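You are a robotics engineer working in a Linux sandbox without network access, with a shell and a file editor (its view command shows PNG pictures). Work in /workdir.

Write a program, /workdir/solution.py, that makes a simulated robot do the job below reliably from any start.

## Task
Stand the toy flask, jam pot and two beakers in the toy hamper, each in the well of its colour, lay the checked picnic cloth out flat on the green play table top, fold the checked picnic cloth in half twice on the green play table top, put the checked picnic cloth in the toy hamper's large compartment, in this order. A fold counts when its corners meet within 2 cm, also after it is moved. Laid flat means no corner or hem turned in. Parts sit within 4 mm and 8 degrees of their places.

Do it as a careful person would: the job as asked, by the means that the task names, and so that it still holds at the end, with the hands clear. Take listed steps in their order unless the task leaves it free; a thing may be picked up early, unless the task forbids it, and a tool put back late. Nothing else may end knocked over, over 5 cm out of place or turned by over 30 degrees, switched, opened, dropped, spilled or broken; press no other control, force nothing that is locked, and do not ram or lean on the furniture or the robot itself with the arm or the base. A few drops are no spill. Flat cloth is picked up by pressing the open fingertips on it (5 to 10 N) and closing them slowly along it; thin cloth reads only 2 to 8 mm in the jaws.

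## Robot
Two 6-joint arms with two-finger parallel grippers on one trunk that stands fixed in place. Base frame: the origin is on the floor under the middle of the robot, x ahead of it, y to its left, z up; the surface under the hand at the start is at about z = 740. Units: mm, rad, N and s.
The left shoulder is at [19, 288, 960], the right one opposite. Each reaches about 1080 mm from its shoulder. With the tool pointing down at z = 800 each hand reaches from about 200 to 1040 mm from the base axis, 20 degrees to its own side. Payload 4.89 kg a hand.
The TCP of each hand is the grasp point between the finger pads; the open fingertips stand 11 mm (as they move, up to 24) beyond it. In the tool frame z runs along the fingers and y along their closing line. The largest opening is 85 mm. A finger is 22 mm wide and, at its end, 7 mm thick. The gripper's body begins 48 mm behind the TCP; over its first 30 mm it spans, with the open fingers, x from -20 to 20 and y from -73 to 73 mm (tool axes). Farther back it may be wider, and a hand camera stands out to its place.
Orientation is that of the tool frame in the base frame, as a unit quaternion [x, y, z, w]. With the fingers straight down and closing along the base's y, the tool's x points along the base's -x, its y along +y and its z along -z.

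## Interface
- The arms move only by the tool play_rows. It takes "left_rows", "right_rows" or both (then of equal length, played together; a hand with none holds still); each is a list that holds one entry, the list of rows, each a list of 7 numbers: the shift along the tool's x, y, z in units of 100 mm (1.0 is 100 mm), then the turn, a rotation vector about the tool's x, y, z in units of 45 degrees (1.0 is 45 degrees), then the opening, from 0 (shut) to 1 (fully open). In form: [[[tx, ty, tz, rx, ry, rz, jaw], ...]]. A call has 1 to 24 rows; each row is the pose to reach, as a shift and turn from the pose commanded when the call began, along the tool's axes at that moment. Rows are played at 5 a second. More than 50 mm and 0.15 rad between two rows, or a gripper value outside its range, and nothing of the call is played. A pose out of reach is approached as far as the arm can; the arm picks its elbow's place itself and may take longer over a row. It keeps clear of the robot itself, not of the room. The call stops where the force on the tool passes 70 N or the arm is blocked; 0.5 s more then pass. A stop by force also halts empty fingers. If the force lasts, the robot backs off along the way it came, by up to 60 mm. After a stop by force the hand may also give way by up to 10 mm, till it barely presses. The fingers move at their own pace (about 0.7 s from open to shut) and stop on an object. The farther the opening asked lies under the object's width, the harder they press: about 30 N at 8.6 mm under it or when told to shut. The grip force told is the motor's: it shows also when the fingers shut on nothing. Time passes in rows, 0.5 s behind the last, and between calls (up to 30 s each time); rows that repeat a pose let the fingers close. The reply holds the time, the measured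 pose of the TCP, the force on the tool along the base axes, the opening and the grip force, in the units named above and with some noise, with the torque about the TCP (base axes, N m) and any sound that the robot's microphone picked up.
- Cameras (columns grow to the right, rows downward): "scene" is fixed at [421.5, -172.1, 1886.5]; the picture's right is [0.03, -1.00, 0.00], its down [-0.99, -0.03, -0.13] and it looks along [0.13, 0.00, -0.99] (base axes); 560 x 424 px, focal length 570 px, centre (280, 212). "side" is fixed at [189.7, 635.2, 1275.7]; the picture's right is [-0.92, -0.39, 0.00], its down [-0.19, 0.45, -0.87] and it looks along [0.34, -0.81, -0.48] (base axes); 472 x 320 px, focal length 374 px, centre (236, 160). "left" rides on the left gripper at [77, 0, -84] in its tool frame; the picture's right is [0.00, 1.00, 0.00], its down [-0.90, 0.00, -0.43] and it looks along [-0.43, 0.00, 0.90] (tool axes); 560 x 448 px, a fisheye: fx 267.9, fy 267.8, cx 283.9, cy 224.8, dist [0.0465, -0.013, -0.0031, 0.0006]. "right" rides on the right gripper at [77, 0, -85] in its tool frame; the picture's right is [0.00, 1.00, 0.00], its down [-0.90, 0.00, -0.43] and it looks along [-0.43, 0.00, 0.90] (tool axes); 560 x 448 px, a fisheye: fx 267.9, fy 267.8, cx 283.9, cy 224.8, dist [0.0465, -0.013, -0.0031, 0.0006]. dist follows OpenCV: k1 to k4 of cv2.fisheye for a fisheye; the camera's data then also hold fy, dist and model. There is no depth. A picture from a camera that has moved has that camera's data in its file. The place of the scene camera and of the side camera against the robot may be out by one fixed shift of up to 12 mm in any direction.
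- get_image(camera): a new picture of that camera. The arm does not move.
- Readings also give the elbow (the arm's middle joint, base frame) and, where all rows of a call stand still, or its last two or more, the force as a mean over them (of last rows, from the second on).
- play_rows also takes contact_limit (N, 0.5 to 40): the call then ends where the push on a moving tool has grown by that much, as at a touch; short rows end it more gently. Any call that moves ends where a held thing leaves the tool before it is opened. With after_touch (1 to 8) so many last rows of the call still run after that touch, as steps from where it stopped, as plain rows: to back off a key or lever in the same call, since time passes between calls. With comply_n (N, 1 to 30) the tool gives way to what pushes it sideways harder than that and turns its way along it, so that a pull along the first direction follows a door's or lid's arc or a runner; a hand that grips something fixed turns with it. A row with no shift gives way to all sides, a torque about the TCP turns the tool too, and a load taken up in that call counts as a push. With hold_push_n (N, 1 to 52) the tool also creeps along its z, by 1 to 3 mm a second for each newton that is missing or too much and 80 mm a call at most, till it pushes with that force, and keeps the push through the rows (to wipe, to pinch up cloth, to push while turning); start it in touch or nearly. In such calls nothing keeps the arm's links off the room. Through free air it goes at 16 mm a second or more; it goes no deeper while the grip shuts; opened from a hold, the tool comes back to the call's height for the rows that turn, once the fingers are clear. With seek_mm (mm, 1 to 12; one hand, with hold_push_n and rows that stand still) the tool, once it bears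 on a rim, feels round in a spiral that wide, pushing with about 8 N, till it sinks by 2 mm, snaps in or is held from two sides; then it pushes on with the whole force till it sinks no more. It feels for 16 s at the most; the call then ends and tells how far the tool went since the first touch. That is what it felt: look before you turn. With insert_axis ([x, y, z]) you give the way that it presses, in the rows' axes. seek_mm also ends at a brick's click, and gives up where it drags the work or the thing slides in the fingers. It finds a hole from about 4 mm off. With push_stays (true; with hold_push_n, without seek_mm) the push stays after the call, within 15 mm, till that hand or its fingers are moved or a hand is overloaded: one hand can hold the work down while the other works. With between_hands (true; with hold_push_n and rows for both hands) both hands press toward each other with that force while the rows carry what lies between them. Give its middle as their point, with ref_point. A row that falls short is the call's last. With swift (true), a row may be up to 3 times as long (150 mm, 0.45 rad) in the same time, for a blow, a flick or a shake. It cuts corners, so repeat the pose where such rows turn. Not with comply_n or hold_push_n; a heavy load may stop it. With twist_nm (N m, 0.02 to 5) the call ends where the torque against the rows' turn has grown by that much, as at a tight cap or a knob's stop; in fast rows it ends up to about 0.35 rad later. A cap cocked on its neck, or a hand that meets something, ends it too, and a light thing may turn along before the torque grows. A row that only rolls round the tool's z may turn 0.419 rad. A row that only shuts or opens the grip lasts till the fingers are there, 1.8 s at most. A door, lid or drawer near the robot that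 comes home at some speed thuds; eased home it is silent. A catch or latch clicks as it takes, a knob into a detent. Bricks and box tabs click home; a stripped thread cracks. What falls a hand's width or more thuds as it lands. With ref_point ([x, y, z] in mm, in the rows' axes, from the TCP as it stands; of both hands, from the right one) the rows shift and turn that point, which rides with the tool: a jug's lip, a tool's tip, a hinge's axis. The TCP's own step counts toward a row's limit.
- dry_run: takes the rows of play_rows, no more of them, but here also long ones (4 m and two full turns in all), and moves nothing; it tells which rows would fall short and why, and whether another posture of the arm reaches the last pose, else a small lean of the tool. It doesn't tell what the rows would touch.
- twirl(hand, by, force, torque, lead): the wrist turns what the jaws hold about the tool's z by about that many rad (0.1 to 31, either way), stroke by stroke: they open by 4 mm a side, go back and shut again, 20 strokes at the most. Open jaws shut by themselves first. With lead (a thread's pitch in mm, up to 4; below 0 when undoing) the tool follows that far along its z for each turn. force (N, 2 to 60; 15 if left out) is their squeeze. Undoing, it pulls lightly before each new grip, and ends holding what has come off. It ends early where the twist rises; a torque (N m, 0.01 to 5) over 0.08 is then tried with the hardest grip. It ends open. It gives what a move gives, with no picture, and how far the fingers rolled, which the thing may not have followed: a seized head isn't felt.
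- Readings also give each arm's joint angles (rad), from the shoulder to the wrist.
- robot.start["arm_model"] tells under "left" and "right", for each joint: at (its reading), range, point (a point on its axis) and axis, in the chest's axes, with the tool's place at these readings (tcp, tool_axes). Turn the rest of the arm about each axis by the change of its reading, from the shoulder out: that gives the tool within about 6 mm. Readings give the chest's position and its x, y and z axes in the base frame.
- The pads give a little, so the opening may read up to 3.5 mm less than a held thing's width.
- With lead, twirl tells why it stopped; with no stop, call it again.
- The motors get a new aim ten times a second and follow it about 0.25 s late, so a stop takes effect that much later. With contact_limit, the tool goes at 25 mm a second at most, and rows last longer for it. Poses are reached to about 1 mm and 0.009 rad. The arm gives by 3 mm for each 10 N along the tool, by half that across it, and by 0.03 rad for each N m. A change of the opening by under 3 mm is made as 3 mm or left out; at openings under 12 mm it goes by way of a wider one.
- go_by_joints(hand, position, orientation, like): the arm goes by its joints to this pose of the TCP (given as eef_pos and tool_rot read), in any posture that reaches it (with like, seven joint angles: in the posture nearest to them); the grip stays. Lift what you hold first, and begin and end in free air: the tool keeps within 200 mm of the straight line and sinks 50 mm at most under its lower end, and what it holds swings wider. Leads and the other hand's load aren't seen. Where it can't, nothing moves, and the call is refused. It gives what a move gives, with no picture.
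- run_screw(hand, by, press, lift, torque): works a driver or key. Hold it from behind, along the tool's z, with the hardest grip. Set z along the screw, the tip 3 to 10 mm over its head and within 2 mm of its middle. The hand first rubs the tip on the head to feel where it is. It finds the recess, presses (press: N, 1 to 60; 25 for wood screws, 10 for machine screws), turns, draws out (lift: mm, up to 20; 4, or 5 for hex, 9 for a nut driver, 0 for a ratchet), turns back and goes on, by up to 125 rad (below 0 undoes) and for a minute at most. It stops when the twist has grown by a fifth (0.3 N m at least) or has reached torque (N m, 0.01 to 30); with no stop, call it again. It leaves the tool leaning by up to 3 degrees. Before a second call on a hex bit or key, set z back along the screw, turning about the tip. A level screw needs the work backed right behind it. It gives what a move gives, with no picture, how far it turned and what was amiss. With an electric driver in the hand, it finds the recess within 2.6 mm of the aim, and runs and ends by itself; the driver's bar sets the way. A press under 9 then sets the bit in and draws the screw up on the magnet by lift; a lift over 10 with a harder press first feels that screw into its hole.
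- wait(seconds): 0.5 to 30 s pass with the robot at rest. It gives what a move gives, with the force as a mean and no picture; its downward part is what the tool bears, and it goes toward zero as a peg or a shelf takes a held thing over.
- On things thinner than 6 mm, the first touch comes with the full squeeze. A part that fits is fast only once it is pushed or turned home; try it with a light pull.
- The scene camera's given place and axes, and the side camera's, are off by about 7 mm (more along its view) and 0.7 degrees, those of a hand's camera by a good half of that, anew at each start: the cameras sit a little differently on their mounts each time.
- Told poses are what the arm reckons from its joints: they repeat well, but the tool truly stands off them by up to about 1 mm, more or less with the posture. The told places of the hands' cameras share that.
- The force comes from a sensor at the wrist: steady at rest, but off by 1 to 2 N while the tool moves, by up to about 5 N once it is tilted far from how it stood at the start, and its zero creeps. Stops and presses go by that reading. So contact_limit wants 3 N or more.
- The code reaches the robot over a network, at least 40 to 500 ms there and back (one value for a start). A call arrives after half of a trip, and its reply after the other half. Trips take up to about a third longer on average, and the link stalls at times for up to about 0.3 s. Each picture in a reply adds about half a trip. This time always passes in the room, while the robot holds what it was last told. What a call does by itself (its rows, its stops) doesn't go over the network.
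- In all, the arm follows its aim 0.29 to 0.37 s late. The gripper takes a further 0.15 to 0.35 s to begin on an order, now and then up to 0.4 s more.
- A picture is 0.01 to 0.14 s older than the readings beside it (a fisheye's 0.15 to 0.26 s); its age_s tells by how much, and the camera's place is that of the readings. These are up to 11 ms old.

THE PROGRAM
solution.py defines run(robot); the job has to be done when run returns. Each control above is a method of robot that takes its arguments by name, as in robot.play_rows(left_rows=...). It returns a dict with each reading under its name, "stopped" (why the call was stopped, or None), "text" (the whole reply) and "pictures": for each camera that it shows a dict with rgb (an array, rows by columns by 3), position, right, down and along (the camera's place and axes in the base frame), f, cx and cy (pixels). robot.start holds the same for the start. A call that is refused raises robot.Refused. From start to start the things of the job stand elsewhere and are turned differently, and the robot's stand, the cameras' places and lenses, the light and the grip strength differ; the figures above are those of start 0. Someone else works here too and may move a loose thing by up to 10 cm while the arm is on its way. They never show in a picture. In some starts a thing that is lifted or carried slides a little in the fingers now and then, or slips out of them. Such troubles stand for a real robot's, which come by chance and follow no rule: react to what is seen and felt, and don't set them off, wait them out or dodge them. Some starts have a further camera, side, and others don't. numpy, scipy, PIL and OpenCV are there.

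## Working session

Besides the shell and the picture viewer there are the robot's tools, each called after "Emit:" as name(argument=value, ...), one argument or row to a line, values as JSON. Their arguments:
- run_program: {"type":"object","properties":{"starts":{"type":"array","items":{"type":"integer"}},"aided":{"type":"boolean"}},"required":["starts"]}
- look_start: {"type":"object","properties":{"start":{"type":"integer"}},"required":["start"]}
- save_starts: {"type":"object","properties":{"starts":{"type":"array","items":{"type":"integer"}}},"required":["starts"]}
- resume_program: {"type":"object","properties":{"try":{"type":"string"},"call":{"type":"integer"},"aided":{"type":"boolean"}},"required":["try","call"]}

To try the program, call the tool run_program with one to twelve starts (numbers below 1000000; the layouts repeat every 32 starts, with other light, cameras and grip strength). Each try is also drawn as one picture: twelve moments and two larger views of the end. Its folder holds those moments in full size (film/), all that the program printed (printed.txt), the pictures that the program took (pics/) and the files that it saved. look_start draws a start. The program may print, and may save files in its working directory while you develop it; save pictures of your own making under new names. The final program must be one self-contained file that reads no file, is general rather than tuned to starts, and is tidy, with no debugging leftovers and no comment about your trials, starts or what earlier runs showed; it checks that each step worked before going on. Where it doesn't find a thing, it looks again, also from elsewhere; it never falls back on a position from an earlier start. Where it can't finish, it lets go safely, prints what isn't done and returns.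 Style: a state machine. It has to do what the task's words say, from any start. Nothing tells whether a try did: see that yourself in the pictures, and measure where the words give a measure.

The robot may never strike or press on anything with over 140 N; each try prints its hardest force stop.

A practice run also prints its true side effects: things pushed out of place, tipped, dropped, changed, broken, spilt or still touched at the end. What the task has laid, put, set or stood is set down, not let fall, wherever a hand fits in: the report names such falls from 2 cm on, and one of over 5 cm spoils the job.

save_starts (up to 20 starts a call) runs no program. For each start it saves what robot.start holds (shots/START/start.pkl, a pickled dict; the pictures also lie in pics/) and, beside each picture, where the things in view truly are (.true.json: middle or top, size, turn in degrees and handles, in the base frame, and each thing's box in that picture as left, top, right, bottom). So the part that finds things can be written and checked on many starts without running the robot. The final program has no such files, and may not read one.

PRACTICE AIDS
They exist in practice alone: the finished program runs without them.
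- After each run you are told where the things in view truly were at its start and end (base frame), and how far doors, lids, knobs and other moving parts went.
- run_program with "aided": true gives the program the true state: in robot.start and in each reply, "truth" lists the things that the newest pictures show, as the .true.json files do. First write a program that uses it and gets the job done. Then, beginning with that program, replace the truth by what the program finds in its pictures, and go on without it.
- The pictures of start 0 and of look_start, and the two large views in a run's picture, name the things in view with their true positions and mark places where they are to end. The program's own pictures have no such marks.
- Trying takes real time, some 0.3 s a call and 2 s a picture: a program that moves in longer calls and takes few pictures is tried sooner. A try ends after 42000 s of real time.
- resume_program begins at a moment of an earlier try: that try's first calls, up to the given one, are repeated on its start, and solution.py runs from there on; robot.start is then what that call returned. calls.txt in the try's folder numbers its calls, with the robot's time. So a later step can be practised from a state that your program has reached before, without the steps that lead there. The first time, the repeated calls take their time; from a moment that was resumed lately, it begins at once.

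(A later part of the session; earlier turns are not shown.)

```bash
cd /workdir && cat dev/p1_base.py
```

```text
"""Packs the toy hamper: four toys into their wells, then the picnic cloth, laid flat and folded twice.

The cloth is always handled in one way: a ridge is pinched up, lifted till the cloth hangs, and drawn down a
slope so that the cloth settles behind it. Held at two neighbouring corners it comes down flat; held on its
middle line it comes down folded in half.

Lengths are in mm and angles in rad. Hands are aimed by their tip, the point between the ends of the shut fingers.
"""
from collections import Counter, namedtuple
from contextlib import suppress
from enum import Enum
from functools import cached_property
from itertools import combinations, permutations, product

import cv2
import numpy as np
from scipy.ndimage import gaussian_filter1d
from scipy.optimize import least_squares
from scipy.spatial.transform import Rotation

LEFT, RIGHT = HANDS = ("left", "right")
SIDE = {LEFT: 1.0, RIGHT: -1.0}
UP = np.array([0.0, 0.0, 1.0])
LEVEL_AXES = np.eye(3)[:2]

# The robot
TIP = 24.0
FULL_OPENING = 85.0
FINGER_HALF_WIDTH = 11.0
ARM_BASE = {LEFT: np.array([60.0, 420.0, 960.0]), RIGHT: np.array([60.0, -420.0, 960.0])}
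UPPER_ARM, FOREARM, WRIST_LINK, WRIST_OFFSET, WRIST_TO_TIP = 425.0, 392.0, 100.0, 134.0, 266.0
SHORTEST_STRETCH, LONGEST_STRETCH = 200.0, 810.0
WIDEST_ROLL = 2.9
CHEST_FRONT_X = 160.0
CAMERA_MOUNT = np.array([77.0, 0.0, -84.0 - TIP])

# The table, which stands in a corner of the room
TABLE_Z = 740.0
TABLE_HALF = np.array([245.0, 405.0])
GAP_TO_BACK_WALL, GAP_TO_SIDE_WALL, GAP_TO_SILL, SILL_Z = 10.0, 30.0, -10.0, 855.0
TRAVEL_Z = TABLE_Z + 105

# The hamper, in its own frame
HAMPER_HALF = np.array([130.0, 100.0])
HAMPER_FLOOR_Z, WELL_RIM_Z, HAMPER_RIM_Z = TABLE_Z + 4, TABLE_Z + 18, TABLE_Z + 30
WELL_ROW_X, WELL_RADIUS = -97.0, 18.5
COMPARTMENT, COMPARTMENT_HALF = np.array([31.0, 0.0]), np.array([94.0, 96.0])
HAMPER_WALLS = [((x, 0), (2, 100)) for x in (-128, -65, 128)] + [((0, y), (130, 2)) for y in (-98, 98)]

# The cloth
CLOTH_SIDE, CHECK_PERIOD = 290.0, 20.0


class Trouble(Exception):
    """A step did not go as planned; the state machine looks again and goes on from what it sees."""


# ---------------------------------------------------------------------------------------- geometry

def norm(v):
    return np.sqrt(np.sum(np.square(v), axis=-1))


def unit(v):
    v = np.asarray(v, float)
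    return v / np.maximum(norm(v), 1e-9)[..., None]


def at(point, z):
    """The point, or the points, put at height z."""
    x, y = np.moveaxis(np.asarray(point, float)[..., :2], -1, 0)
    return np.stack(np.broadcast_arrays(x, y, z), axis=-1)


def heading(angle):
    return np.stack([np.cos(angle), np.sin(angle)], axis=-1)


def bearing(v):
    return np.arctan2(v[..., 1], v[..., 0])


def left_of(v):
    return np.stack([-v[..., 1], v[..., 0]], axis=-1)


def wrap(angle):
    return (angle + np.pi) % (2 * np.pi) - np.pi


def ramp(value, low, high):
    return np.clip((value - low) / (high - low), 0.0, 1.0)


def turn(vector):
    """The matrix, or the matrices, of the rotation vector."""
    vector = np.array(vector, float)
    return Rotation.from_rotvec(vector.reshape(-1, 3)).as_matrix().reshape(vector.shape + (3,))


def spaced(polygon, spacing, measured=None):
    """Points at even steps round the polygon; the steps may be measured on another picture of it."""
    measured = polygon if measured is None else measured
    lengths = np.concatenate([[0.0], np.cumsum(norm(np.roll(measured, -1, axis=0) - measured))])
    steps = np.arange(0.0, lengths[-1], spacing)
    return np.column_stack([np.interp(steps, lengths, [*column, column[0]]) for column in np.transpose(polygon)])


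def side_middles(polygon):
    return (polygon + np.roll(polygon, -1, axis=0)) / 2


class Frame(namedtuple("Frame", "origin yaw")):
    """Level axes with x along the heading yaw and y to the left of it."""

    def world(self, local):
        local, ahead = np.asarray(local, float), heading(self.yaw)
        return self.origin + local[..., :1] * ahead + local[..., 1:2] * left_of(ahead)

    def local(self, world):
        offset, ahead = np.asarray(world, float)[..., :2] - self.origin, heading(self.yaw)
        return np.stack([offset @ ahead, offset @ left_of(ahead)], axis=-1)

    def beyond(self, half, world):
        """How far the points lie outside the rectangle of that half size; below zero inside it."""
        return np.max(np.abs(self.local(world)) - half, axis=-1)


def rotated(v, angle):
    return Frame(np.zeros(2), angle).world(v)


# ---------------------------------------------------------------------------------------- the arms

class Pose:
    """A hand's pose and opening, or an array of them.

    With no lean the fingers point down and close across the heading yaw. The lean is a level vector: the way
    that the fingers are swung and the angle of that swing.
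    """

    def __init__(self, tip, yaw, lean=(0.0, 0.0), opening=FULL_OPENING):
        columns = [*np.moveaxis(np.asarray(tip, float), -1, 0), yaw, *np.moveaxis(np.asarray(lean), -1, 0), opening]
        self.numbers = np.stack(np.broadcast_arrays(*columns), axis=-1)
        self.tip, self.yaw, self.lean, self.opening = self.split(self.numbers)

    @staticmethod
    def split(numbers):
        return numbers[..., :3], numbers[..., 3], numbers[..., 4:6], numbers[..., 6]

    def __getitem__(self, index):
        return Pose(*self.split(self.numbers[index]))

    def but(self, **changes):
        return Pose(**{"tip": self.tip, "yaw": self.yaw, "lean": self.lean, "opening": self.opening, **changes})

    def shifted(self, shift):
        return self.but(tip=self.tip + shift)

    @cached_property
    def rot(self):
        ahead = heading(self.yaw)
        upright = np.stack([at(-ahead, 0.0), at(left_of(ahead), 0.0), at(0 * ahead, -1.0)], axis=-1)
        return turn(at(-left_of(self.lean), 0.0)) @ upright


PARKED = {LEFT: Pose((500, 440, 980), -0.6), RIGHT: Pose((520, -370, 1000), 0.3)}


def path_through(poses, stations, step):
    """Row by row, the poses by hand that lead straight from each station to the next."""
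    rows = {hand: [] for hand in poses}
    for station in stations:
        goals = {hand: station.get(hand, pose) for hand, pose in poses.items()}
        shift, swing, lean, _ = Pose.split(np.array([goals[hand].numbers - poses[hand].numbers for hand in poses]))
        count = int(np.ceil(max(1.0, *(norm(shift) / step), *((np.abs(swing) + norm(lean)) / 0.13))))
        for hand, goal in goals.items():
            rows[hand].append(np.linspace(poses[hand].but(opening=goal.opening).numbers, goal.numbers, count + 1)[1:])
        poses = goals
    return {hand: Pose(*Pose.split(np.vstack(rows[hand]))) for hand in poses}


class Posture:
    """Where an arm's links are when its hand has a given pose, as a chain of balls."""

    # Finger balls: distance behind the tip, offset when shut, and offset for each mm of opening
    FINGERS = ((14, 3, 0.5), (58, 22, 0.35), (87, 42, 0.12))
    RADII = np.array([13, 13, 18, 18, 23, 23, 24, 25, 40, 42, 46, 52, 50, 52, 50, 56, 48, 46, 50, 66, 90, 80, 80], float)
    FINGERTIPS, HAND_AND_WRIST = 2, 16

    def __init__(self, hand, pose):
        base, tip = ARM_BASE[hand], pose.tip
        across, closing, along = np.moveaxis(pose.rot, -1, 0)
        centre = tip - WRIST_TO_TIP * along
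        distance = np.maximum(norm((centre - base)[..., :2]), WRIST_OFFSET + 1)
        angle = bearing(centre - base) + SIDE[hand] * np.arcsin(WRIST_OFFSET / distance)
        out, inward = at(heading(angle), 0.0), at(-SIDE[hand] * left_of(heading(angle)), 0.0)

        def raised(line):
            return unit(UP * np.sum(line * out, axis=-1, keepdims=True) - out * line[..., 2:])

        link = raised(along)
        second = centre - WRIST_LINK * link
        first = second - WRIST_OFFSET * inward
        stretch, line = norm(first - base), unit(first - base)
        reach = np.minimum((UPPER_ARM ** 2 - FOREARM ** 2 + stretch ** 2) / (2 * stretch), UPPER_ARM)[..., None]
        elbow = base + reach * line + np.sqrt(UPPER_ARM ** 2 - reach ** 2) * raised(line)
        roll = np.arctan2(np.sum(link * closing, axis=-1), -np.sum(link * across, axis=-1))
        roll = angle - pose.yaw + wrap(roll - angle + pose.yaw)
        self.slack = np.min([stretch - SHORTEST_STRETCH, LONGEST_STRETCH - stretch, 100 * (WIDEST_ROLL - np.abs(roll)),
                             300 * (0.92 - np.abs(np.sum(along * inward, axis=-1)))], axis=0)
        self.balls = np.stack([
            *(tip - back * along + way * (shut + gain * pose.opening[..., None]) * closing
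              for back, shut, gain in self.FINGERS for way in (1, -1)),
            tip + pose.rot @ CAMERA_MOUNT, tip + 50 * across - 138 * along,
            *(tip - back * along for back in (112, 160, 210)),
            centre, (centre + second) / 2, second, (first + second) / 2, first,
            *(first + (elbow - first) * part for part in (0.25, 0.5, 0.75, 1.0)),
            *(elbow + WRIST_OFFSET * inward + (base - elbow) * part for part in (0.0, 0.25, 0.5)),
        ], axis=-2)


def gap_between(balls, others):
    """The room between two arms."""
    distances = norm(balls[..., :, None, :] - others[..., None, :, :])
    return np.min(distances - Posture.RADII[:, None] - Posture.RADII, axis=(-2, -1))


class Arms:
    """The robot's controls in terms of poses in the base frame."""

    ROWS_IN_A_CALL = 24

    def __init__(self, robot):
        self.robot = robot
        self.readings = dict(robot.start)
        self.asked = {hand: min(self.width(hand), FULL_OPENING) for hand in HANDS}
        self.mount_error = np.zeros(6)

    def rot(self, hand):
        return Rotation.from_quat(self.readings[hand + "_tool_rot"]).as_matrix()

    def tcp(self, hand):
        return np.array(self.readings[hand + "_eef_pos"], float)

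    def width(self, hand):
        return float(self.readings[hand + "_width"])

    def pose(self, hand):
        rot, joints = self.rot(hand), self.readings[hand + "_joint angles"]
        lean = unit(rot[:2, 2]) * np.arccos(np.clip(-rot[2, 2], -1, 1))
        yaw, rough_yaw = bearing(-turn(at(left_of(lean), 0.0)) @ rot[:, 0]), SIDE[hand] * (joints[-1] - joints[0])
        return Pose(self.tcp(hand) + TIP * rot[:, 2], rough_yaw + wrap(yaw - rough_yaw), lean, self.asked[hand])

    def poses(self, hands=HANDS):
        return {hand: self.pose(hand) for hand in hands}

    def look(self, camera=RIGHT):
        picture = self.robot.get_image(camera=camera)["pictures"][camera]
        return View(picture, self.mount_error if camera == RIGHT else np.zeros(6))

    def move(self, *stations, step=42.0, hold=0, **options):
        """Goes through the stations, each a Pose by hand, and stays for so many rows; tells of a touch."""
        poses = self.poses([hand for hand in HANDS if any(hand in station for station in stations)])
        path = path_through(poses, [*stations, *[{}] * hold], step)
        for first in range(0, len(next(iter(path.values())).tip), self.ROWS_IN_A_CALL):
            if self.play({hand: rows[first:first + self.ROWS_IN_A_CALL] for hand, rows in path.items()}, options):
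                return True
        return False

    def play(self, path, options):
        try:
            reply = self.robot.play_rows(**{hand + "_rows": [self.rows(hand, path[hand])] for hand in path}, **options)
        except self.robot.Refused as refusal:
            raise Trouble(f"a move was refused: {refusal}") from refusal
        self.readings.update(reply)
        self.asked.update({hand: float(rows.opening[-1]) for hand, rows in path.items()})
        why = reply["stopped"]
        if why and "contact_limit" in options and "as was asked" in why:
            return True
        if why:
            raise Trouble(why)
        for hand, rows in path.items():
            off = norm(self.pose(hand).tip - rows.tip[-1]) + 150 * np.linalg.norm(self.rot(hand) - rows.rot[-1])
            if off > 14 and "hold_push_n" not in options:
                raise Trouble(f"the {hand} hand fell short of its pose")
        return False

    def rows(self, hand, poses):
        rot = self.rot(hand)
        shifts = (poses.tip - TIP * poses.rot[..., 2] - self.tcp(hand)) @ rot
        turns = Rotation.from_matrix(rot.T @ poses.rot).as_rotvec()
        return np.column_stack([shifts / 100, turns / (np.pi / 4), poses.opening / FULL_OPENING]).round(5).tolist()
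```

```bash
cd /workdir && cat dev/p6_job.py | head -420
```

```text
# ---------------------------------------------------------------------------------------- the job

class State(Enum):
    SURVEY = "find the table and the hamper"
    STAND_TOYS = "stand the toys in their wells"
    LAY_FLAT = "lay the cloth out flat"
    SMOOTH = "draw the cloth's sides taut"
    FOLD_ONCE = "fold the cloth in half"
    FOLD_TWICE = "fold the cloth in half again"
    PACK = "put the cloth in the hamper"
    CHECK = "make sure that the hamper is packed"
    DONE = "done"


class HeldToy(namedtuple("HeldToy", "toy foot axis")):
    """A toy in the right hand: its foot and its axis in the tool's axes, from the tip."""

    @classmethod
    def of(cls, sighting, pose):
        return cls(sighting.toy, (sighting.level(0) - pose.tip) @ pose.rot, sighting.axis @ pose.rot)

    def seen_from(self, pose):
        axis = pose.rot @ self.axis
        return Sighting(self.toy, pose.tip + pose.rot @ self.foot + axis * self.toy.height / 2, axis)

    def standing(self, foot, yaw, tilt=0.0):
        """The hand's pose, or poses, that hold the toy with its foot there, upright or tilted."""
        lean = np.arctan2(-self.axis[0], -self.axis[2])
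        pose = Pose(foot, yaw, (lean - np.sign(lean) * tilt) * heading(yaw), 2 * self.toy.radius - 5)
        return pose.shifted(-pose.rot @ self.foot)

    def lying(self, spot, top_bearing):
        """The hand's pose, or poses, that lay the toy on its side at the spot."""
        return self.standing(spot + self.toy.radius * UP, wrap(top_bearing + np.pi * (self.axis[0] > 0)), np.pi / 2)


class Job:
    """The state machine: each state's method looks, acts once and returns the next state."""

    MOST_VISITS = {State.SURVEY: 5, State.STAND_TOYS: 24, State.LAY_FLAT: 30, State.SMOOTH: 40}
    TOY_CARRY_Z = TABLE_Z + 63
    AIMS_AT_A_WELL = np.vstack([np.zeros(2), 1.3 * heading(np.arange(5) * 0.8 * np.pi), 2.6 * heading(np.arange(9) * 2.8)])
    PINCH_OPENING = 46.0

    def __init__(self, robot):
        self.arms = Arms(robot)
        self.first_views = [View(picture, np.zeros(6)) for name, picture in robot.start["pictures"].items() if name != "side"]
        self.room = self.cloth = self.cloth_place = None
        self.toy_taken_at = None
        self.lead = np.pi
        self.tried, self.shares, self.pulled = [], [], []
        self.visits = Counter()

    def work(self):
        state = State.SURVEY
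        while state is not State.DONE:
            self.visits[state] += 1
            if self.visits[state] > self.MOST_VISITS.get(state, 8):
                break
            print("==", state.name)  #DBG
            try:
                state = getattr(self, state.name.lower())()
            except Trouble as trouble:
                print(f"While trying to {state.value}: {trouble}")
                self.let_go()
        self.let_go()
        return state

    # ------------------------------------------------------------------------------------ moving about

    def travel(self, goals, height=TRAVEL_Z):
        stations = self.room.way(self.arms.poses(), goals, height)
        if stations is None:
            raise Trouble("there is no free way for the hands")
        self.arms.move(*stations)

    def look_at(self, point, *viewpoint):
        self.travel({LEFT: PARKED[LEFT], RIGHT: self.room.viewpoint(point, *viewpoint)})
        return self.arms.look()

    def lift(self, hands, height, opening):
        """Opens the hands and draws them back along their fingers."""
        poses = {hand: pose.but(opening=opening) for hand, pose in self.arms.poses(hands).items()}
        self.arms.move(poses, {}, {hand: pose.shifted(-height * pose.rot[:, 2]) for hand, pose in poses.items()}, step=20)

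    def let_go(self):
        """Puts down whatever the hands hold and takes them out of the way."""
        self.cloth = None
        for step in (self.put_toy_back, self.put_cloth_down, self.open_hands, lambda: self.travel(PARKED)):
            try:
                if self.room:
                    step()
            except Trouble as trouble:
                print(f"While letting go: {trouble}")

    def open_hands(self):
        shut = [hand for hand in HANDS if self.arms.asked[hand] < 40]
        if shut:
            self.lift(shut, 20, 44.0)

    # ------------------------------------------------------------------------------------ the room

    def survey(self):
        """Finds the table and the hamper, and from the wells how the right camera sits on its mount."""
        views, self.first_views = self.first_views or [self.arms.look(name) for name in ("scene", *HANDS)], None
        table = find_table(views)
        hampers = [(view, find_hamper(view, table)) for view in views] if table else []
        hampers = [(norm(view.position - at(found.origin, TABLE_Z)), found) for view, found in hampers if found]
        if not hampers:
            self.arms.move({hand: pose.shifted((-25, 25, 25)) for hand, pose in self.arms.poses().items()})
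            raise Trouble("the table and the hamper are not in sight")
        self.room = room = Room(table, min(hampers, key=lambda entry: entry[0])[1])
        sights = []
        for spot, distance, yaw in (((WELL_ROW_X, 0), 215, -0.4), ((WELL_ROW_X, 0), 215, 1.9), ((0, -60), 340, 1.57)):
            view = self.look_at(at(room.hamper.world(spot), WELL_RIM_Z), distance + 15 * (self.visits[State.SURVEY] - 1), yaw)
            room.hamper = find_hamper(view, table) or room.hamper
            sights.append((view, room.hamper))
        self.arms.mount_error, room.hamper = calibrate(sights, room.hamper)
        overview = self.look_at(at(table.world((-40, -100)), TABLE_Z), 440)
        closer = find_table([overview, *(view for view, _ in sights)])
        room.table = closer if closer and norm(closer.origin - table.origin) < 50 else table
        KEEP.update(cal=self.arms.mount_error, hamper=tuple(room.hamper))  #DBG
        return State.STAND_TOYS

    def follow_hamper(self, view):
        """Takes over the hamper's place from its empty wells, else from its outline; tells whether it was moved far."""
        room = self.room
        wells = [(find_well(view, toy, room.hamper), room.hamper.world(toy.well)) for toy in TOYS if toy not in room.stood]
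        shifts = [found[:2] - expected for found, expected in wells if found is not None]
        print("hamper", np.round(shifts, 1).tolist())  #DBG
        if shifts:
            shift = np.median(shifts, axis=0)
            room.hamper = Frame(room.hamper.origin + shift * ramp(norm(shift), 0.0, 2.0), room.hamper.yaw)
            return False
        seen = find_hamper(view, room.table)
        if seen is None:
            raise Trouble("the hamper is not in sight")
        print("hamper outline", seen.origin - room.hamper.origin, np.degrees(seen.yaw - room.hamper.yaw).round(1))  #DBG
        moved = norm(seen.origin - room.hamper.origin) + 100 * abs(seen.yaw - room.hamper.yaw) > 8
        if moved:
            room.hamper = seen
        return moved

    # ------------------------------------------------------------------------------------ the toys

    def stand_toys(self):
        waiting = [toy for toy in TOYS if toy not in self.room.stood]
        if not waiting:
            return State.LAY_FLAT
        toy = min(waiting, key=lambda toy: self.visits[toy] // 4)
        self.visits[toy] += 1
        if toy not in self.room.loose:
            self.search_toy(toy)
        elif self.room.loose[toy].upright:
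            self.put_in_well(self.room.loose.pop(toy))
        else:
            self.stand_up(self.room.loose.pop(toy))
        return State.STAND_TOYS

    def search_toy(self, wanted):
        """Looks from one place after another till the toy is seen, noting the other toys on the way."""
        room = self.room
        room.loose = {}
        for spot, yaw, aslant in (((20, -180), 1.57, 0.42), ((0, 0), 0.1, 0.1), ((40, -180), 0.0, 0.42), ((190, -40), 0.0, 0.3),
                                  ((-40, -420), 0.0, 0.3), ((180, -420), 0.0, 0.3), ((0, 0), 1.57, 0.42)):
            view = self.look_at(at(room.hamper.world(spot), WELL_RIM_Z), 330, yaw, aslant)
            if aslant < 0.2:
                self.follow_hamper(view)
                room.stood += [toy for toy in TOYS if toy not in room.stood and self.is_in_well(toy, view)]
            found = [find_toy(view, toy, room.table, room.hamper) for toy in TOYS if toy not in (*room.stood, *room.loose)]
            room.loose.update({sighting.toy: sighting for sighting in found if sighting})
            if wanted in (*room.stood, *room.loose):
                return
        raise Trouble(f"the {wanted.name} is not in sight")

    def is_in_well(self, toy, view):
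        expected = self.room.in_well(toy)
        seen = expected.fitted(view, LEVEL_AXES)
        print("in well", toy.name, norm(seen.middle - expected.middle).round(1), round(seen.likeness(view, view.colour(toy.colour)), 2))  #DBG
        return norm(seen.middle - expected.middle) < 5 and seen.likeness(view, view.colour(toy.colour)) > 0.6

    def toy_grip(self, sighting, purposes):
        """The best pose to take the toy in, and a function that gives the pose to put it down in once it is held.

        Each purpose gives a choice of such poses for a held toy; the first that can be served is taken.
        """
        room, toy = self.room, sighting.toy
        away = bearing(sighting.middle - ARM_BASE[RIGHT])
        turns = np.arange(-2.4, 2.5, 0.2) if sighting.upright else wrap(bearing(sighting.axis) - away + np.array([0, np.pi]))
        yaw, lean = (grid.ravel() for grid in np.meshgrid(away + turns, np.arange(-1.1, 1.11, 0.1)))
        grips = Pose(sighting.level(toy.grip_at), yaw, lean[:, None] * heading(yaw), 2 * toy.radius + 18)
        grips = grips.shifted((10 if sighting.upright else 6) * grips.rot[..., 2])
        slack = np.minimum(room.slack(RIGHT, grips), room.slack(RIGHT, grips.shifted(70 * UP)))
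        ideal = np.zeros(2) if sighting.upright else -np.pi / 4 * sighting.axis[:2]
        costs = 2 * norm(grips.lean - ideal) + 0.1 * np.abs(yaw - np.pi / 2) - ramp(slack, 0, 15)
        for places, index in product(purposes, sorted(np.flatnonzero(slack > 0), key=costs.__getitem__)[:80]):
            ends = places(HeldToy.of(sighting, grips[index]))
            free = np.minimum(room.slack(RIGHT, ends.shifted(4 * UP)), room.slack(RIGHT, ends.shifted(60 * UP))) > 0
            if free.any():
                return grips[index], lambda held: places(held)[tuple(np.argwhere(free)[0])]
        raise Trouble(f"the {toy.name} can't be reached")

    def take_toy(self, sighting, *purposes):
        """Takes the toy, looking again from above it and once more before the jaws shut."""
        arms, toy = self.arms, sighting.toy
        for _ in range(3):
            grip, place = self.toy_grip(sighting, purposes)
            self.travel({RIGHT: grip.shifted(UP * (toy.height - toy.grip_at + 35))})
            seen, sighting = sighting, find_toy(arms.look(), toy, self.room.table, self.room.hamper)
            if sighting is None or sighting.upright != seen.upright:
                raise Trouble(f"the {toy.name} is not where it was")
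            if norm(sighting.level(0) - seen.level(0)) < 5:
                break
        grip = grip.shifted(sighting.middle - seen.middle)
        touched = arms.move({RIGHT: grip.but(tip=at(grip.tip, arms.pose(RIGHT).tip[2] - 10))}, {RIGHT: grip}, contact_limit=6)
        view = arms.look()
        seen = sighting.fitted(view, LEVEL_AXES)
        print("take", toy.name, "lean %.1f" % norm(grip.lean), seen.middle - sighting.middle, round(seen.likeness(view, view.colour(toy.colour)), 2))  #DBG
        if touched or norm(seen.middle - sighting.middle) > 4 or seen.likeness(view, view.colour(toy.colour)) < 0.5:
            raise Trouble(f"the {toy.name} is not between the jaws")
        self.toy_taken_at = grip.but(opening=2 * toy.radius - 5)
        arms.move({RIGHT: self.toy_taken_at}, hold=2)
        if abs(arms.width(RIGHT) - 2 * toy.radius) > 3.8:
            raise Trouble(f"the jaws did not shut on the {toy.name}")
        return HeldToy.of(seen.fitted(arms.look(), LEVEL_AXES), arms.pose(RIGHT)), place

    def after_sliding(self, held, view):
        """The held toy as it now sits in the jaws."""
        pose = self.arms.pose(RIGHT)
        seen = held.seen_from(pose).fitted(view, np.eye(3), pose.rot[:, 1])
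        if seen.likeness(view, view.colour(held.toy.colour)) < 0.4:
            raise Trouble(f"the {held.toy.name} has shifted in the jaws")
        now = HeldToy.of(seen, pose)
        print("slid", now.foot - held.foot, (now.axis - held.axis)[0] * 57 // 1)  #DBG
        return now if norm((now.foot - held.foot) / (2.0, 2.0, 3.0)) > 1 else held

    def put_in_well(self, sighting):
        arms, room, toy = self.arms, self.room, sighting.toy
        yaws = room.hamper.yaw + np.array([1.57, 1.3, 1.85, -1.57])
        held, place = self.take_toy(sighting, lambda held: held.standing(room.in_well(toy).level(0), yaws))
        above, rim = (self.TOY_CARRY_Z - HAMPER_FLOOR_Z) * UP, (WELL_RIM_Z + 5 - HAMPER_FLOOR_Z) * UP
        for _ in range(3):
            beside = place(held).shifted(above + at(48 * heading(room.hamper.yaw), 0))
            self.travel({RIGHT: room.reaching(RIGHT, beside)}, beside.tip[2])
            view = arms.look()
            if not self.follow_hamper(view):
                break
        seated = place(self.after_sliding(held, view))
        arms.move({RIGHT: seated.shifted(above)}, {RIGHT: seated.shifted(rim + 4 * UP)}, step=25)
        for offset in self.AIMS_AT_A_WELL:
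            aim = seated.shifted(at(offset, 0))
            arms.move({RIGHT: aim.shifted(rim)}, {}, {RIGHT: aim.shifted(-6 * UP)}, step=5, contact_limit=4)
            print("set", toy.name, arms.pose(RIGHT).tip - seated.tip)  #DBG
            if arms.pose(RIGHT).tip[2] < seated.tip[2] + 7:
                break
            arms.move({RIGHT: aim.shifted(rim)})
        else:
            raise Trouble(f"the {toy.name} does not go into its well")
        self.release_toy()
        if self.is_in_well(toy, arms.look()):
            room.stood.append(toy)

    def stand_up(self, sighting):
        """Stands a fallen toy on a bare part of the table; where that is out of reach, first lays it more handily."""
        room = self.room
        view = self.look_at(sighting.middle, 260)
        sighting = find_toy(view, sighting.toy, room.table, room.hamper)
        if sighting is None or sighting.upright:
            return
        grid = Map(room.table, TABLE_HALF - 20, 5.0)
        bare = np.pad(view.sample([view.green], grid.points)[0] > 0.5, 1).astype(np.uint8)
        spots = grid.points[::5, ::5][cv2.distanceTransform(bare, cv2.DIST_L2, 3)[1:-1:5, 1:-1:5] * grid.pitch > 55]
        spots = spots[np.argsort(norm(spots - sighting.middle) + norm(spots[:, :2] - HANDY_PLACE))[:12], None]
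        yaws = np.array([0.0, 0.6, -0.6, 1.2, -1.2, 1.8, -1.8, 2.4, -2.4])
        homeward = bearing(ARM_BASE[RIGHT] - sighting.middle) + yaws[:5]
        held, place = self.take_toy(sighting, lambda held: held.standing(spots, yaws), lambda held: held.lying(spots, homeward))
        self.travel({RIGHT: place(held).shifted(25 * UP)})
        self.toy_taken_at = place(self.after_sliding(held, self.arms.look()))
        self.put_toy_back()

    def put_toy_back(self):
        place, self.toy_taken_at = self.toy_taken_at, None
        if place and self.arms.width(RIGHT) > place.opening + 1:
            if norm((self.arms.pose(RIGHT).tip - place.tip)[:2]) > 15:
                self.travel({RIGHT: place.shifted(20 * UP)}, TRAVEL_Z + 15)
            self.arms.move({RIGHT: place.shifted(6 * UP)}, {RIGHT: place.shifted(-8 * UP)}, step=5, contact_limit=4)
            self.release_toy()

    def release_toy(self):
        self.toy_taken_at = None
        pose = self.arms.pose(RIGHT).but(opening=self.arms.width(RIGHT) + 9)
        self.arms.move({RIGHT: pose}, {}, {RIGHT: pose.shifted(60 * UP)}, step=25)

    # ------------------------------------------------------------------------------------ handling the cloth

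    def see_cloth(self, distance=440):
        """The cloth as it lies now, seen whole from above."""
        room = self.room
        spots = [room.table.world(spot) for spot in ((-40, -150), (0, 130), (100, -250), (-150, -250), (150, 200))]
        for spot in spots if self.cloth is None else ():
            for _ in range(3):
                view = self.look_at(at(spot if self.cloth_place is None else self.cloth_place, TABLE_Z), distance)
                cloth = Cloth(view, room.table, room.hamper)
                self.cloth_place = cloth.centre if cloth.seen else None
                print("SEE", TS(), *(("share %.2f" % cloth.share, cloth.whole, cloth.sides.round(), "unev %.1f" % cloth.unevenness) if cloth.seen else ()))  #DBG
                if not cloth.seen or cloth.whole:
                    break
                distance += 40
            if cloth.seen:
                self.cloth = cloth
                break
        if self.cloth is None:
            raise Trouble("the cloth is not in sight")
        return self.cloth

    def holding(self):
        return [hand for hand in HANDS if self.arms.asked[hand] == 0 and self.arms.width(hand) > 0.4]

    def reach_cloth(self, poses):
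        """Takes the hands to the cloth and, if it lies spread or folded, makes sure that it is still there."""
        cloth, self.cloth = self.cloth, None
        self.travel(poses)
        if cloth.unevenness < 14 and cloth.has_moved(self.arms.look()):
            raise Trouble("the cloth has been moved")

    def pinch(self, poses, push=5, layers=1):
        """Presses the open fingertips on the cloth and shuts them slowly, so that a ridge rises between them."""
        arms = self.arms
        for extra in (0, 6, 12):
            opening = max(pose.opening for pose in poses.values()) + extra
            if extra and layers > 1:
                self.open_out(dict.fromkeys(poses, 0.0), 0)
            if extra:
                arms.move(*({hand: pose.but(opening=opening).shifted(rise * UP) for hand, pose in poses.items()}
                            for rise in (10, 10, 0)))
            openings = [opening] * 4 + list(np.arange(opening - 6, 11, -6)) + [0.0] * 3
            now = arms.poses(poses)
            with suppress(Trouble):
                arms.move(*({hand: now[hand].but(opening=jaw) for hand in now} for jaw in openings), hold_push_n=push + extra / 6)
            W = [arms.width(hand) for hand in poses]  #DBG
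            self.ease_off(poses)
            print("pinched", W, [(hand[0], arms.width(hand), round(arms.pose(hand).tip[2] - 740, 1), round(float(norm(poses[hand].lean)), 1)) for hand in poses])  #DBG
            poses = {hand: pose for hand, pose in poses.items()
                     if hand not in self.holding() or layers > 1 and not 1.5 < arms.width(hand) / layers < 3.0}
            if not poses:
                return
        if any(hand not in self.holding() for hand in poses):
            raise Trouble("the pinch missed the cloth")

    def ease_off(self, hands):
        """Takes the fingertips just off the table, where they can finish shutting on the ridge."""
        with suppress(Trouble):
            self.arms.move({hand: pose.shifted(4 * UP) for hand, pose in self.arms.poses(hands).items()}, step=2, hold=2)

    def carry(self, stations, step, **options):
        self.arms.move(*stations, step=step, hold=1, **options)
        if len(self.holding()) < len(stations[0]):
            raise Trouble("the cloth has slipped out of the jaws")

    def open_out(self, outward, stroke):
        """Opens the jaws while they press on the cloth, which spreads the ridge; the hands give way outward."""
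        poses, openings = self.arms.poses(outward), np.array([13, 13, 13, 13, 13, 20, 27, 34, 41, 48, 48])
        stations = [{hand: pose.but(opening=jaw).shifted(at(stroke * jaw / openings[-1] * heading(outward[hand]), 0))
                     for hand, pose in poses.items()} for jaw in openings]
        self.arms.move(stations[0], hold=1)
        self.arms.move(*stations[1:], hold_push_n=5)
        print("opened", [(round(self.arms.pose(h).tip[2] - 740, 1), self.arms.readings[h + "_contact_force"][2]) for h in outward])  #DBG
        self.lift(outward, 40, openings[-1])

    def lay(self, plan):
        self.lead = plan.goal.yaw
        self.arms.move(*plan.lay[:-1], step=30)
        self.arms.move(plan.lay[-1], step=8)
        SNAP(self, "laid")  #DBG
        outward = {hand: grip.outward + plan.swing for hand, grip in plan.grips.items()}
        self.tried = [np.array([plan.lay[-1][hand].tip[:2] + 60 * heading(way) for hand, way in outward.items()])]
        self.cloth_place = plan.goal.world((-CLOTH_SIDE / 2, 0))
        self.pulled = []
        self.open_out(outward, CORNER_HOLD.stroke)

    def lay_by_one_hand(self, hand):
        pose = self.arms.pose(hand)
        outward = min(pose.yaw + np.array([-0.5, 0.5]) * np.pi, key=lambda angle: abs(wrap(angle - self.lead)))
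        start = Frame(pose.tip[:2] + 30 * heading(self.lead), self.lead)
        plan = self.room.plan_on_table([{hand: Grip(pose, outward, 0.0)}], start, CORNER_HOLD)
        if plan is None:
            raise Trouble("there is no room to lay the cloth")
        self.carry(plan.carry, 38)
        self.lay(plan)

    def put_cloth_down(self):
        """Sets held cloth straight down if it is still low; else one hand lets go of it and the other lays it."""
        held = self.arms.poses(self.holding())
        if any(pose.tip[2] > TABLE_Z + 160 for pose in held.values()):
            hand, other = (RIGHT, LEFT) if RIGHT in held else (LEFT, RIGHT)
            self.lift([other], 20, 44.0)
            self.travel({other: PARKED[other]})
            self.lay_by_one_hand(hand)
        elif held:
            self.arms.move({hand: pose.but(tip=at(pose.tip, floor_under(pose.tip, self.room.hamper) + 12))
                            for hand, pose in held.items()}, step=5, contact_limit=5)

    # ------------------------------------------------------------------------------------ laying it flat

    def lay_flat(self):
        cloth = self.see_cloth()
        if self.is_flat(cloth):
            self.shares = []
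            return State.FOLD_ONCE
        if self.slack_sides(cloth):
            return State.SMOOTH
        self.shares.append(cloth.share)
        stuck = len(self.shares) > 3 and max(self.shares[-3:]) < min(self.shares[-4] + 0.05, 0.85)
        best = (-np.inf,)
        choices = [(promise - 0.6 * self.staleness(corners), corners) for promise, corners in self.choices(cloth, stuck)]
        for promise, corners in sorted(choices, key=lambda choice: -choice[0]):
            if promise > best[0]:
                for plan in self.spreading_plans(cloth, corners):
```

```bash
cd /workdir && sed -n 420,700p dev/p6_job.py
```

```text
                for plan in self.spreading_plans(cloth, corners):
                    best = max(best, (promise - 0.25 * plan.cost, plan, corners), key=lambda entry: entry[0])
        if len(best) == 1:
            raise Trouble("no corner of the cloth can be reached")
        _, plan, corners = best
        print("CHOSE", [(TID(k.point), int(np.degrees(k.angle)), round(k.sureness, 1)) for k in corners], "d %d" % norm(corners[0].point - corners[-1].point), "merit %.1f cost %.1f swing %.1f lead %d" % (best[0], plan.cost, plan.swing, np.degrees(plan.goal.yaw)), "out", [int(np.degrees(wrap(g.outward + plan.swing - plan.goal.yaw))) for g in plan.grips.values()], "of", [(TID(k.point), round(k.sureness, 1)) for k in cloth.corners if k.sureness > .2 or TID(k.point) != "-"])  #DBG
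        self.tried.append(np.array([corner.point for corner in corners]))
        self.lead = plan.goal.yaw - plan.swing
        self.reach_cloth(plan.poses)
        self.pinch(plan.poses)
        self.carry(plan.carry[:1], 38)
        if cloth.share < 0.75:
            self.shake(plan.grips)
        self.carry(plan.carry[1:], 38)
        self.lead = plan.goal.yaw
        if len(corners) == 1:
            self.shares = []
        elif norm(corners[0].point - corners[1].point) < 0.97 * CLOTH_SIDE or corners[1].sureness < 0.5:
            plan = self.stretch(plan, corners)
        self.lay(plan)
        return State.LAY_FLAT

    @staticmethod
    def is_flat(cloth):
        return cloth.unevenness < 9 and np.all(np.abs(cloth.sides - CLOTH_SIDE) < 11)

    def choices(self, cloth, stuck):
        """Corners to take, singly or in pairs with the truer one first, each choice with how much it promises.

        Hung by one corner, a heap comes down as a kite with its side corners tucked under. Hung by its apex and a
        shoulder, the kite comes down with a whole hem showing, and hung by the ends of that hem it comes down flat.
        """
        for corner in cloth.corners:
            yield 0.15 + 0.6 * corner.sureness + norm(corner.point - cloth.centre) / 600, (corner,)
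        if stuck:
            return
        length, shoulders = cloth.shoulders()
        for apex, shoulder, width in shoulders:
            yield ramp(length / CLOTH_SIDE, 1.0, 1.17) * (1.3 + width / 200), (apex, shoulder)
        for pair in permutations(cloth.corners, 2):
            other, surer = sorted(pair, key=lambda corner: corner.sureness)
            span = norm(surer.point - other.point) / CLOTH_SIDE
            if 0.55 < span < 1.1:
                trust = 1.2 + surer.sureness + 0.8 * other.sureness
                yield cloth.hem_between(*pair) * ramp(span, 0.35, 0.9) * trust, (surer, other)

    def staleness(self, corners):
        """How often the same choice has just been made."""
        return sum(len(points) == len(corners) and all(norm(points - corner.point).min() < 45 for corner in corners)
                   for points in self.tried)

    def spreading_plans(self, cloth, corners):
        room, origin = self.room, np.mean([corner.point for corner in corners], axis=0)
        if len(corners) == 1:
            start, hold = Frame(origin, bearing(-corners[0].sides.sum(axis=0))), CORNER_HOLD
        else:
            line = corners[0].point - corners[1].point
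            start = Frame(origin, bearing(left_of(line) * (1 if left_of(line) @ (origin - cloth.centre) > 0 else -1)))
            span = max(norm(line), CLOTH_SIDE)
            hold = hem_hold(span, span - norm(line), start.local(corners[0].point)[1])
        for order in permutations(corners):
            sites = {hand: corner_sites(cloth, corner, room.hamper, start.yaw) for hand, corner in zip((RIGHT, LEFT), order)}
            plan = room.plan_on_table(room.grips(sites, self.PINCH_OPENING), start, hold)
            if plan:
                yield plan

    def shake(self, hands):
        """Shakes the hanging cloth, well above the toys, so that its bunches fall open."""
        poses = self.arms.poses(hands)
        for rise, way in product((90, 40), (-1, 1)):
            low, high = ({hand: self.room.reaching(hand, pose.shifted(shift)) for hand, pose in poses.items()}
                         for shift in (rise * UP, at(way * 70 * heading(self.lead), rise + 80)))
            if self.room.is_clear(self.arms.poses(), [low, high]):
                SNAP(self, "unshaken")  #DBG
                self.carry([low], 38)
                self.carry([high, high, low, low] * 3 + [high, low] * 3 + [low] * 2, 130, swift=True)
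                self.carry([poses], 20)
                SNAP(self, "shaken")  #DBG
                return

    def stretch(self, plan, corners):
        """Draws the hands apart till the held edge is taut, which tells its length, and plans anew how to lay it."""
        arms, room, poses = self.arms, self.room, self.arms.poses()
        line = poses[LEFT].tip - poses[RIGHT].tip
        for span, left_part in product(CLOTH_SIDE * np.array([1.16, 1.05, 0.95, 0.85]), (0.5, 0.2, 0.8)):
            wider = unit(line) * max(span - norm(line), 0)
            apart = {hand: room.reaching(hand, poses[hand].shifted(wider * part))
                     for hand, part in zip(HANDS, (left_part, left_part - 1))}
            if room.is_clear(poses, [apart]):
                break
        else:
            raise Trouble("there is no room to stretch the cloth")
        arms.move({hand: pose.shifted(-SIDE[hand] * 8 * unit(line)) for hand, pose in poses.items()})
        taut = arms.move(apart, step=4, contact_limit=3.5)
        poses = arms.poses()
        line, middle = poses[LEFT].tip - poses[RIGHT].tip, (poses[LEFT].tip + poses[RIGHT].tip) / 2
        print("stretched", taut, int(norm(line)), int(span), [arms.width(hand) for hand in HANDS]); SNAP(self, "taut")  #DBG
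        if len(self.holding()) < 2 or not taut and norm(line) > 1.1 * CLOTH_SIDE:
            raise Trouble("the hands do not hold one edge of the cloth")
        arms.move({hand: pose.shifted(-SIDE[hand] * 4 * unit(line)) for hand, pose in poses.items()})
        grips = {hand: Grip(arms.pose(hand), grip.outward + plan.swing, 0.0) for hand, grip in plan.grips.items()}
        start = Frame(middle[:2] + 27 * heading(plan.goal.yaw), plan.goal.yaw)
        surer_side = left_of(heading(plan.goal.yaw - plan.swing)) @ (corners[0].point - corners[1].point)
        hold = hem_hold(norm(line) + 20, 0.0, surer_side)._replace(lead=plan.goal.yaw)
        plan = room.plan_on_table([grips], start, hold)
        if plan is None:
            raise Trouble("there is no room to lay the cloth")
        self.carry(plan.carry, 30)
        return plan

    def slack_sides(self, cloth):
        """The sides of a spread cloth that ridges still shorten and that haven't been pulled yet, shortest first."""
        if cloth.share < 0.78 or cloth.unevenness > 32:
            return []
        sides = sorted(zip(cloth.tips, np.roll(cloth.tips, -1, axis=0)), key=lambda ends: norm(ends[1] - ends[0]))
        return [(one, other) for one, other in sides if norm(other - one) < CLOTH_SIDE - 9
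                and all(norm((one + other) / 2 - middle) > 80 for middle in self.pulled)]

    def smooth(self):
        """Presses a fingertip on each end of a short side and draws the two apart."""
        arms, cloth = self.arms, self.see_cloth()
        if self.is_flat(cloth) or not self.slack_sides(cloth):
            return State.LAY_FLAT
        ends = np.array(self.slack_sides(cloth)[0])
        middle, along = ends.mean(axis=0), unit(ends[1] - ends[0])
        self.pulled.append(middle)
        line = middle + 16 * unit(cloth.centre - middle) + np.arange(-170, 171)[:, None] * along
        line = line[[cloth.depth(point) > 0 for point in line]]
        stroke = at(max(CLOTH_SIDE + 8 - len(line), 8) / 2 * along, 0)
        sites = [[Site(at(spot, TABLE_Z + 8), bearing(along) + skew, 0.2 * abs(skew)) for skew in (0, -0.8, 0.8, 1.57)]
                 for spot in line[[9, -10]]]
        ways = [grips for order in permutations(sites) for grips in self.room.grips(dict(zip(HANDS, order)), 0.0)]
        for grips in sorted(ways, key=lambda grips: sum(grip.cost for grip in grips.values())):
            poses = {hand: grip.pose for hand, grip in grips.items()}
            apart = {hand: self.room.reaching(hand, pose.shifted(stroke * np.sign((pose.tip[:2] - middle) @ along)))
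                     for hand, pose in poses.items()}
            if self.room.is_clear(poses, [apart]) and self.room.way(arms.poses(), poses, TRAVEL_Z):
                break
        else:
            print("unreached", ends.round().tolist(), len(ways), self.room.table)  #DBG
            raise Trouble("a side of the cloth is out of the hands' reach")
        self.reach_cloth(poses)
        arms.move(*[poses] * 6, apart, step=3, hold=1, hold_push_n=5)
        print("pulled", [TID(p) for p in ends], int(norm(ends[1] - ends[0])), "stroke %d" % norm(stroke), [(round(arms.pose(h).tip[2] - 740, 1), round(float(norm(poses[h].lean)), 1)) for h in HANDS])  #DBG
        self.lift(HANDS, 40, 0.0)
        return State.SMOOTH

    # ------------------------------------------------------------------------------------ folding and packing

    def fold_once(self):
        cloth = self.see_cloth()
        if not self.is_flat(cloth):
            return State.LAY_FLAT
        plan = self.cheapest(self.room.plan_on_table(ways, start, fold_hold(CLOTH_SIDE))
                             for side in (0, 1) for ways, start in self.fold_grips(cloth, side, 48.0))
        self.reach_cloth(plan.poses)
        self.pinch(plan.poses)
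        self.fold(plan)
        return State.FOLD_TWICE

    def fold_twice(self):
        """The fold is pinched first and raised, so that both layers are already bent where they lie loose."""
        room, cloth = self.room, self.see_cloth(360)
        long = int(cloth.sides.argmax()) % 2
        if not self.is_folded(cloth, np.roll([1.0, 0.5, 1.0, 0.5], long)):
            return State.LAY_FLAT
        hold = fold_hold(CLOTH_SIDE / 2)
        places = [(gap / 100, Frame(room.hamper.world(COMPARTMENT - (0, HAMPER_HALF[1] + gap)), room.hamper.yaw + np.pi / 2))
                  for gap in (70, 90)]
        choices = list(self.fold_grips(cloth, long, 56.0))
        plan = self.cheapest(room.plan(ways, start, [(cost + extra, goal) for cost, goal in places], kind)
                             for ways, start in choices for kind, extra in ((hold, 0), (hold._replace(dip=0.0), 3)))
        loose, folded = sorted(HANDS, key=lambda hand: plan.poses[hand].tip[:2] @ heading(self.lead))
        self.reach_cloth({loose: plan.poses[loose].shifted(20 * UP), folded: plan.poses[folded]})
        self.pinch({folded: plan.poses[folded]}, 5, 2)
        self.arms.move({folded: self.arms.pose(folded).shifted(30 * UP)}, {loose: plan.poses[loose]}, step=15)
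        self.pinch({loose: plan.poses[loose]}, 4, 2)
        self.fold(plan)
        return State.PACK

    @staticmethod
    def is_folded(cloth, parts):
        """Layers that lie askew on each other make the outline larger than that part of the cloth's sides."""
        excess = cloth.sides / parts - CLOTH_SIDE
        return cloth.unevenness < 14 and excess.max() < 24 and excess.min() > -28

    def fold_grips(self, cloth, side, opening):
        """Ways to pinch the middles of that side and of the one that faces it, each with its frame on the fold."""
        for (left, right), way in product(permutations(cloth.middles[side::2]), (1, -1)):
            start, sites = Frame((left + right) / 2, bearing(way * left_of(left - right))), {}
            for hand, point in zip(HANDS, (left, right)):
                loose = norm(left - right) < 0.75 * CLOTH_SIDE and (point - start.origin) @ heading(self.lead) < 0
                spot = point + (21 if loose else 14) * unit(start.origin - point)
                sites[hand] = [Site(at(spot, TABLE_Z + 6), start.yaw, 0.0, 3.0 if loose else 0.7)]
            yield self.room.grips(sites, opening), start

    def fold(self, plan):
        """Lifts the cloth by its middle line, so that its halves hang together, and lays it."""
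        self.carry(plan.carry, 22)
        SNAP(self, "hung")  #DBG
        self.cloth_place, self.lead = plan.goal.world((-CLOTH_SIDE / 4, 0)), plan.goal.yaw
        self.arms.move(*plan.lay, step=21)
        self.lift(HANDS, 35, 30.0)

    def cheapest(self, plans):
        plan = min(filter(None, plans), key=lambda plan: plan.cost, default=None)
        if plan is None:
            raise Trouble("the cloth is out of the hands' reach")
        print("plan cost %.1f swing %.1f lead %d" % (plan.cost, plan.swing, np.degrees(plan.goal.yaw)), plan.goal.origin, "yaws", [round(float(g.pose.yaw), 1) for g in plan.grips.values()], "end leans", [round(float(norm(p.lean)), 1) for p in plan.lay[-1].values()])  #DBG
        return plan

    def pack(self):
        """Lifts the folded cloth by a ridge next to its last fold and lays it in the large compartment."""
        room, lead = self.room, self.lead
        self.see_hamper()
        cloth = self.see_cloth(300)
        if not self.is_folded(cloth, 0.5):
            return State.LAY_FLAT
        ends = cloth.box[np.argsort(cloth.box @ heading(lead))[2:]]
        across = left_of(ends[0] - ends[1])
        start = Frame(ends.mean(axis=0), bearing(across * np.sign(across @ heading(lead))))
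        places = [(0.3 * abs(swing), Frame(room.hamper.world(COMPARTMENT - 60 * heading(swing)), room.hamper.yaw + np.pi + swing))
                  for swing in np.pi / 2 * np.arange(-1, 3)]
        plans = []
        for left, right in permutations(ends):
            sites = {hand: [Site(at(point - SIDE[hand] * 12 * unit(left - right) - 31 * heading(start.yaw), TABLE_Z + 10),
                                 start.yaw, 0.0)] for hand, point in zip(HANDS, (left, right))}
            plans.append(room.plan(room.grips(sites, 50.0), start, places, PACK_HOLD))
        plan = self.cheapest(plans)
        self.lead = lead
        self.pinch(plan.grips, 9)
        self.carry(plan.carry, 22)
        SNAP(self, "hung")  #DBG
        self.arms.move(*plan.lay, step=18)
        SNAP(self, "laid")  #DBG
        self.open_out(dict.fromkeys(HANDS, plan.goal.yaw), 0)
        return State.CHECK

    def see_hamper(self):
        for _ in range(3):
            view = self.look_at(at(self.room.hamper.origin, HAMPER_FLOOR_Z), 300)
            if not self.follow_hamper(view):
                break
        return view

    def check(self):
        room, view = self.room, self.see_hamper()
        room.stood = [toy for toy in TOYS if self.is_in_well(toy, view)]
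        cloth = Cloth(view, room.table, room.hamper, HAMPER_FLOOR_Z + 6)
        print("END", TS(), *(("share %.2f" % cloth.share, cloth.sides.round(), "unev %.1f" % cloth.unevenness) if cloth.seen else ()))  #DBG
        return State.DONE


def run(robot):
    state = Job(robot).work()
    steps = list(State)
    if state is not State.DONE:
        print("Not done: " + "; ".join(step.value for step in steps[steps.index(state):-1]) + ".")
```

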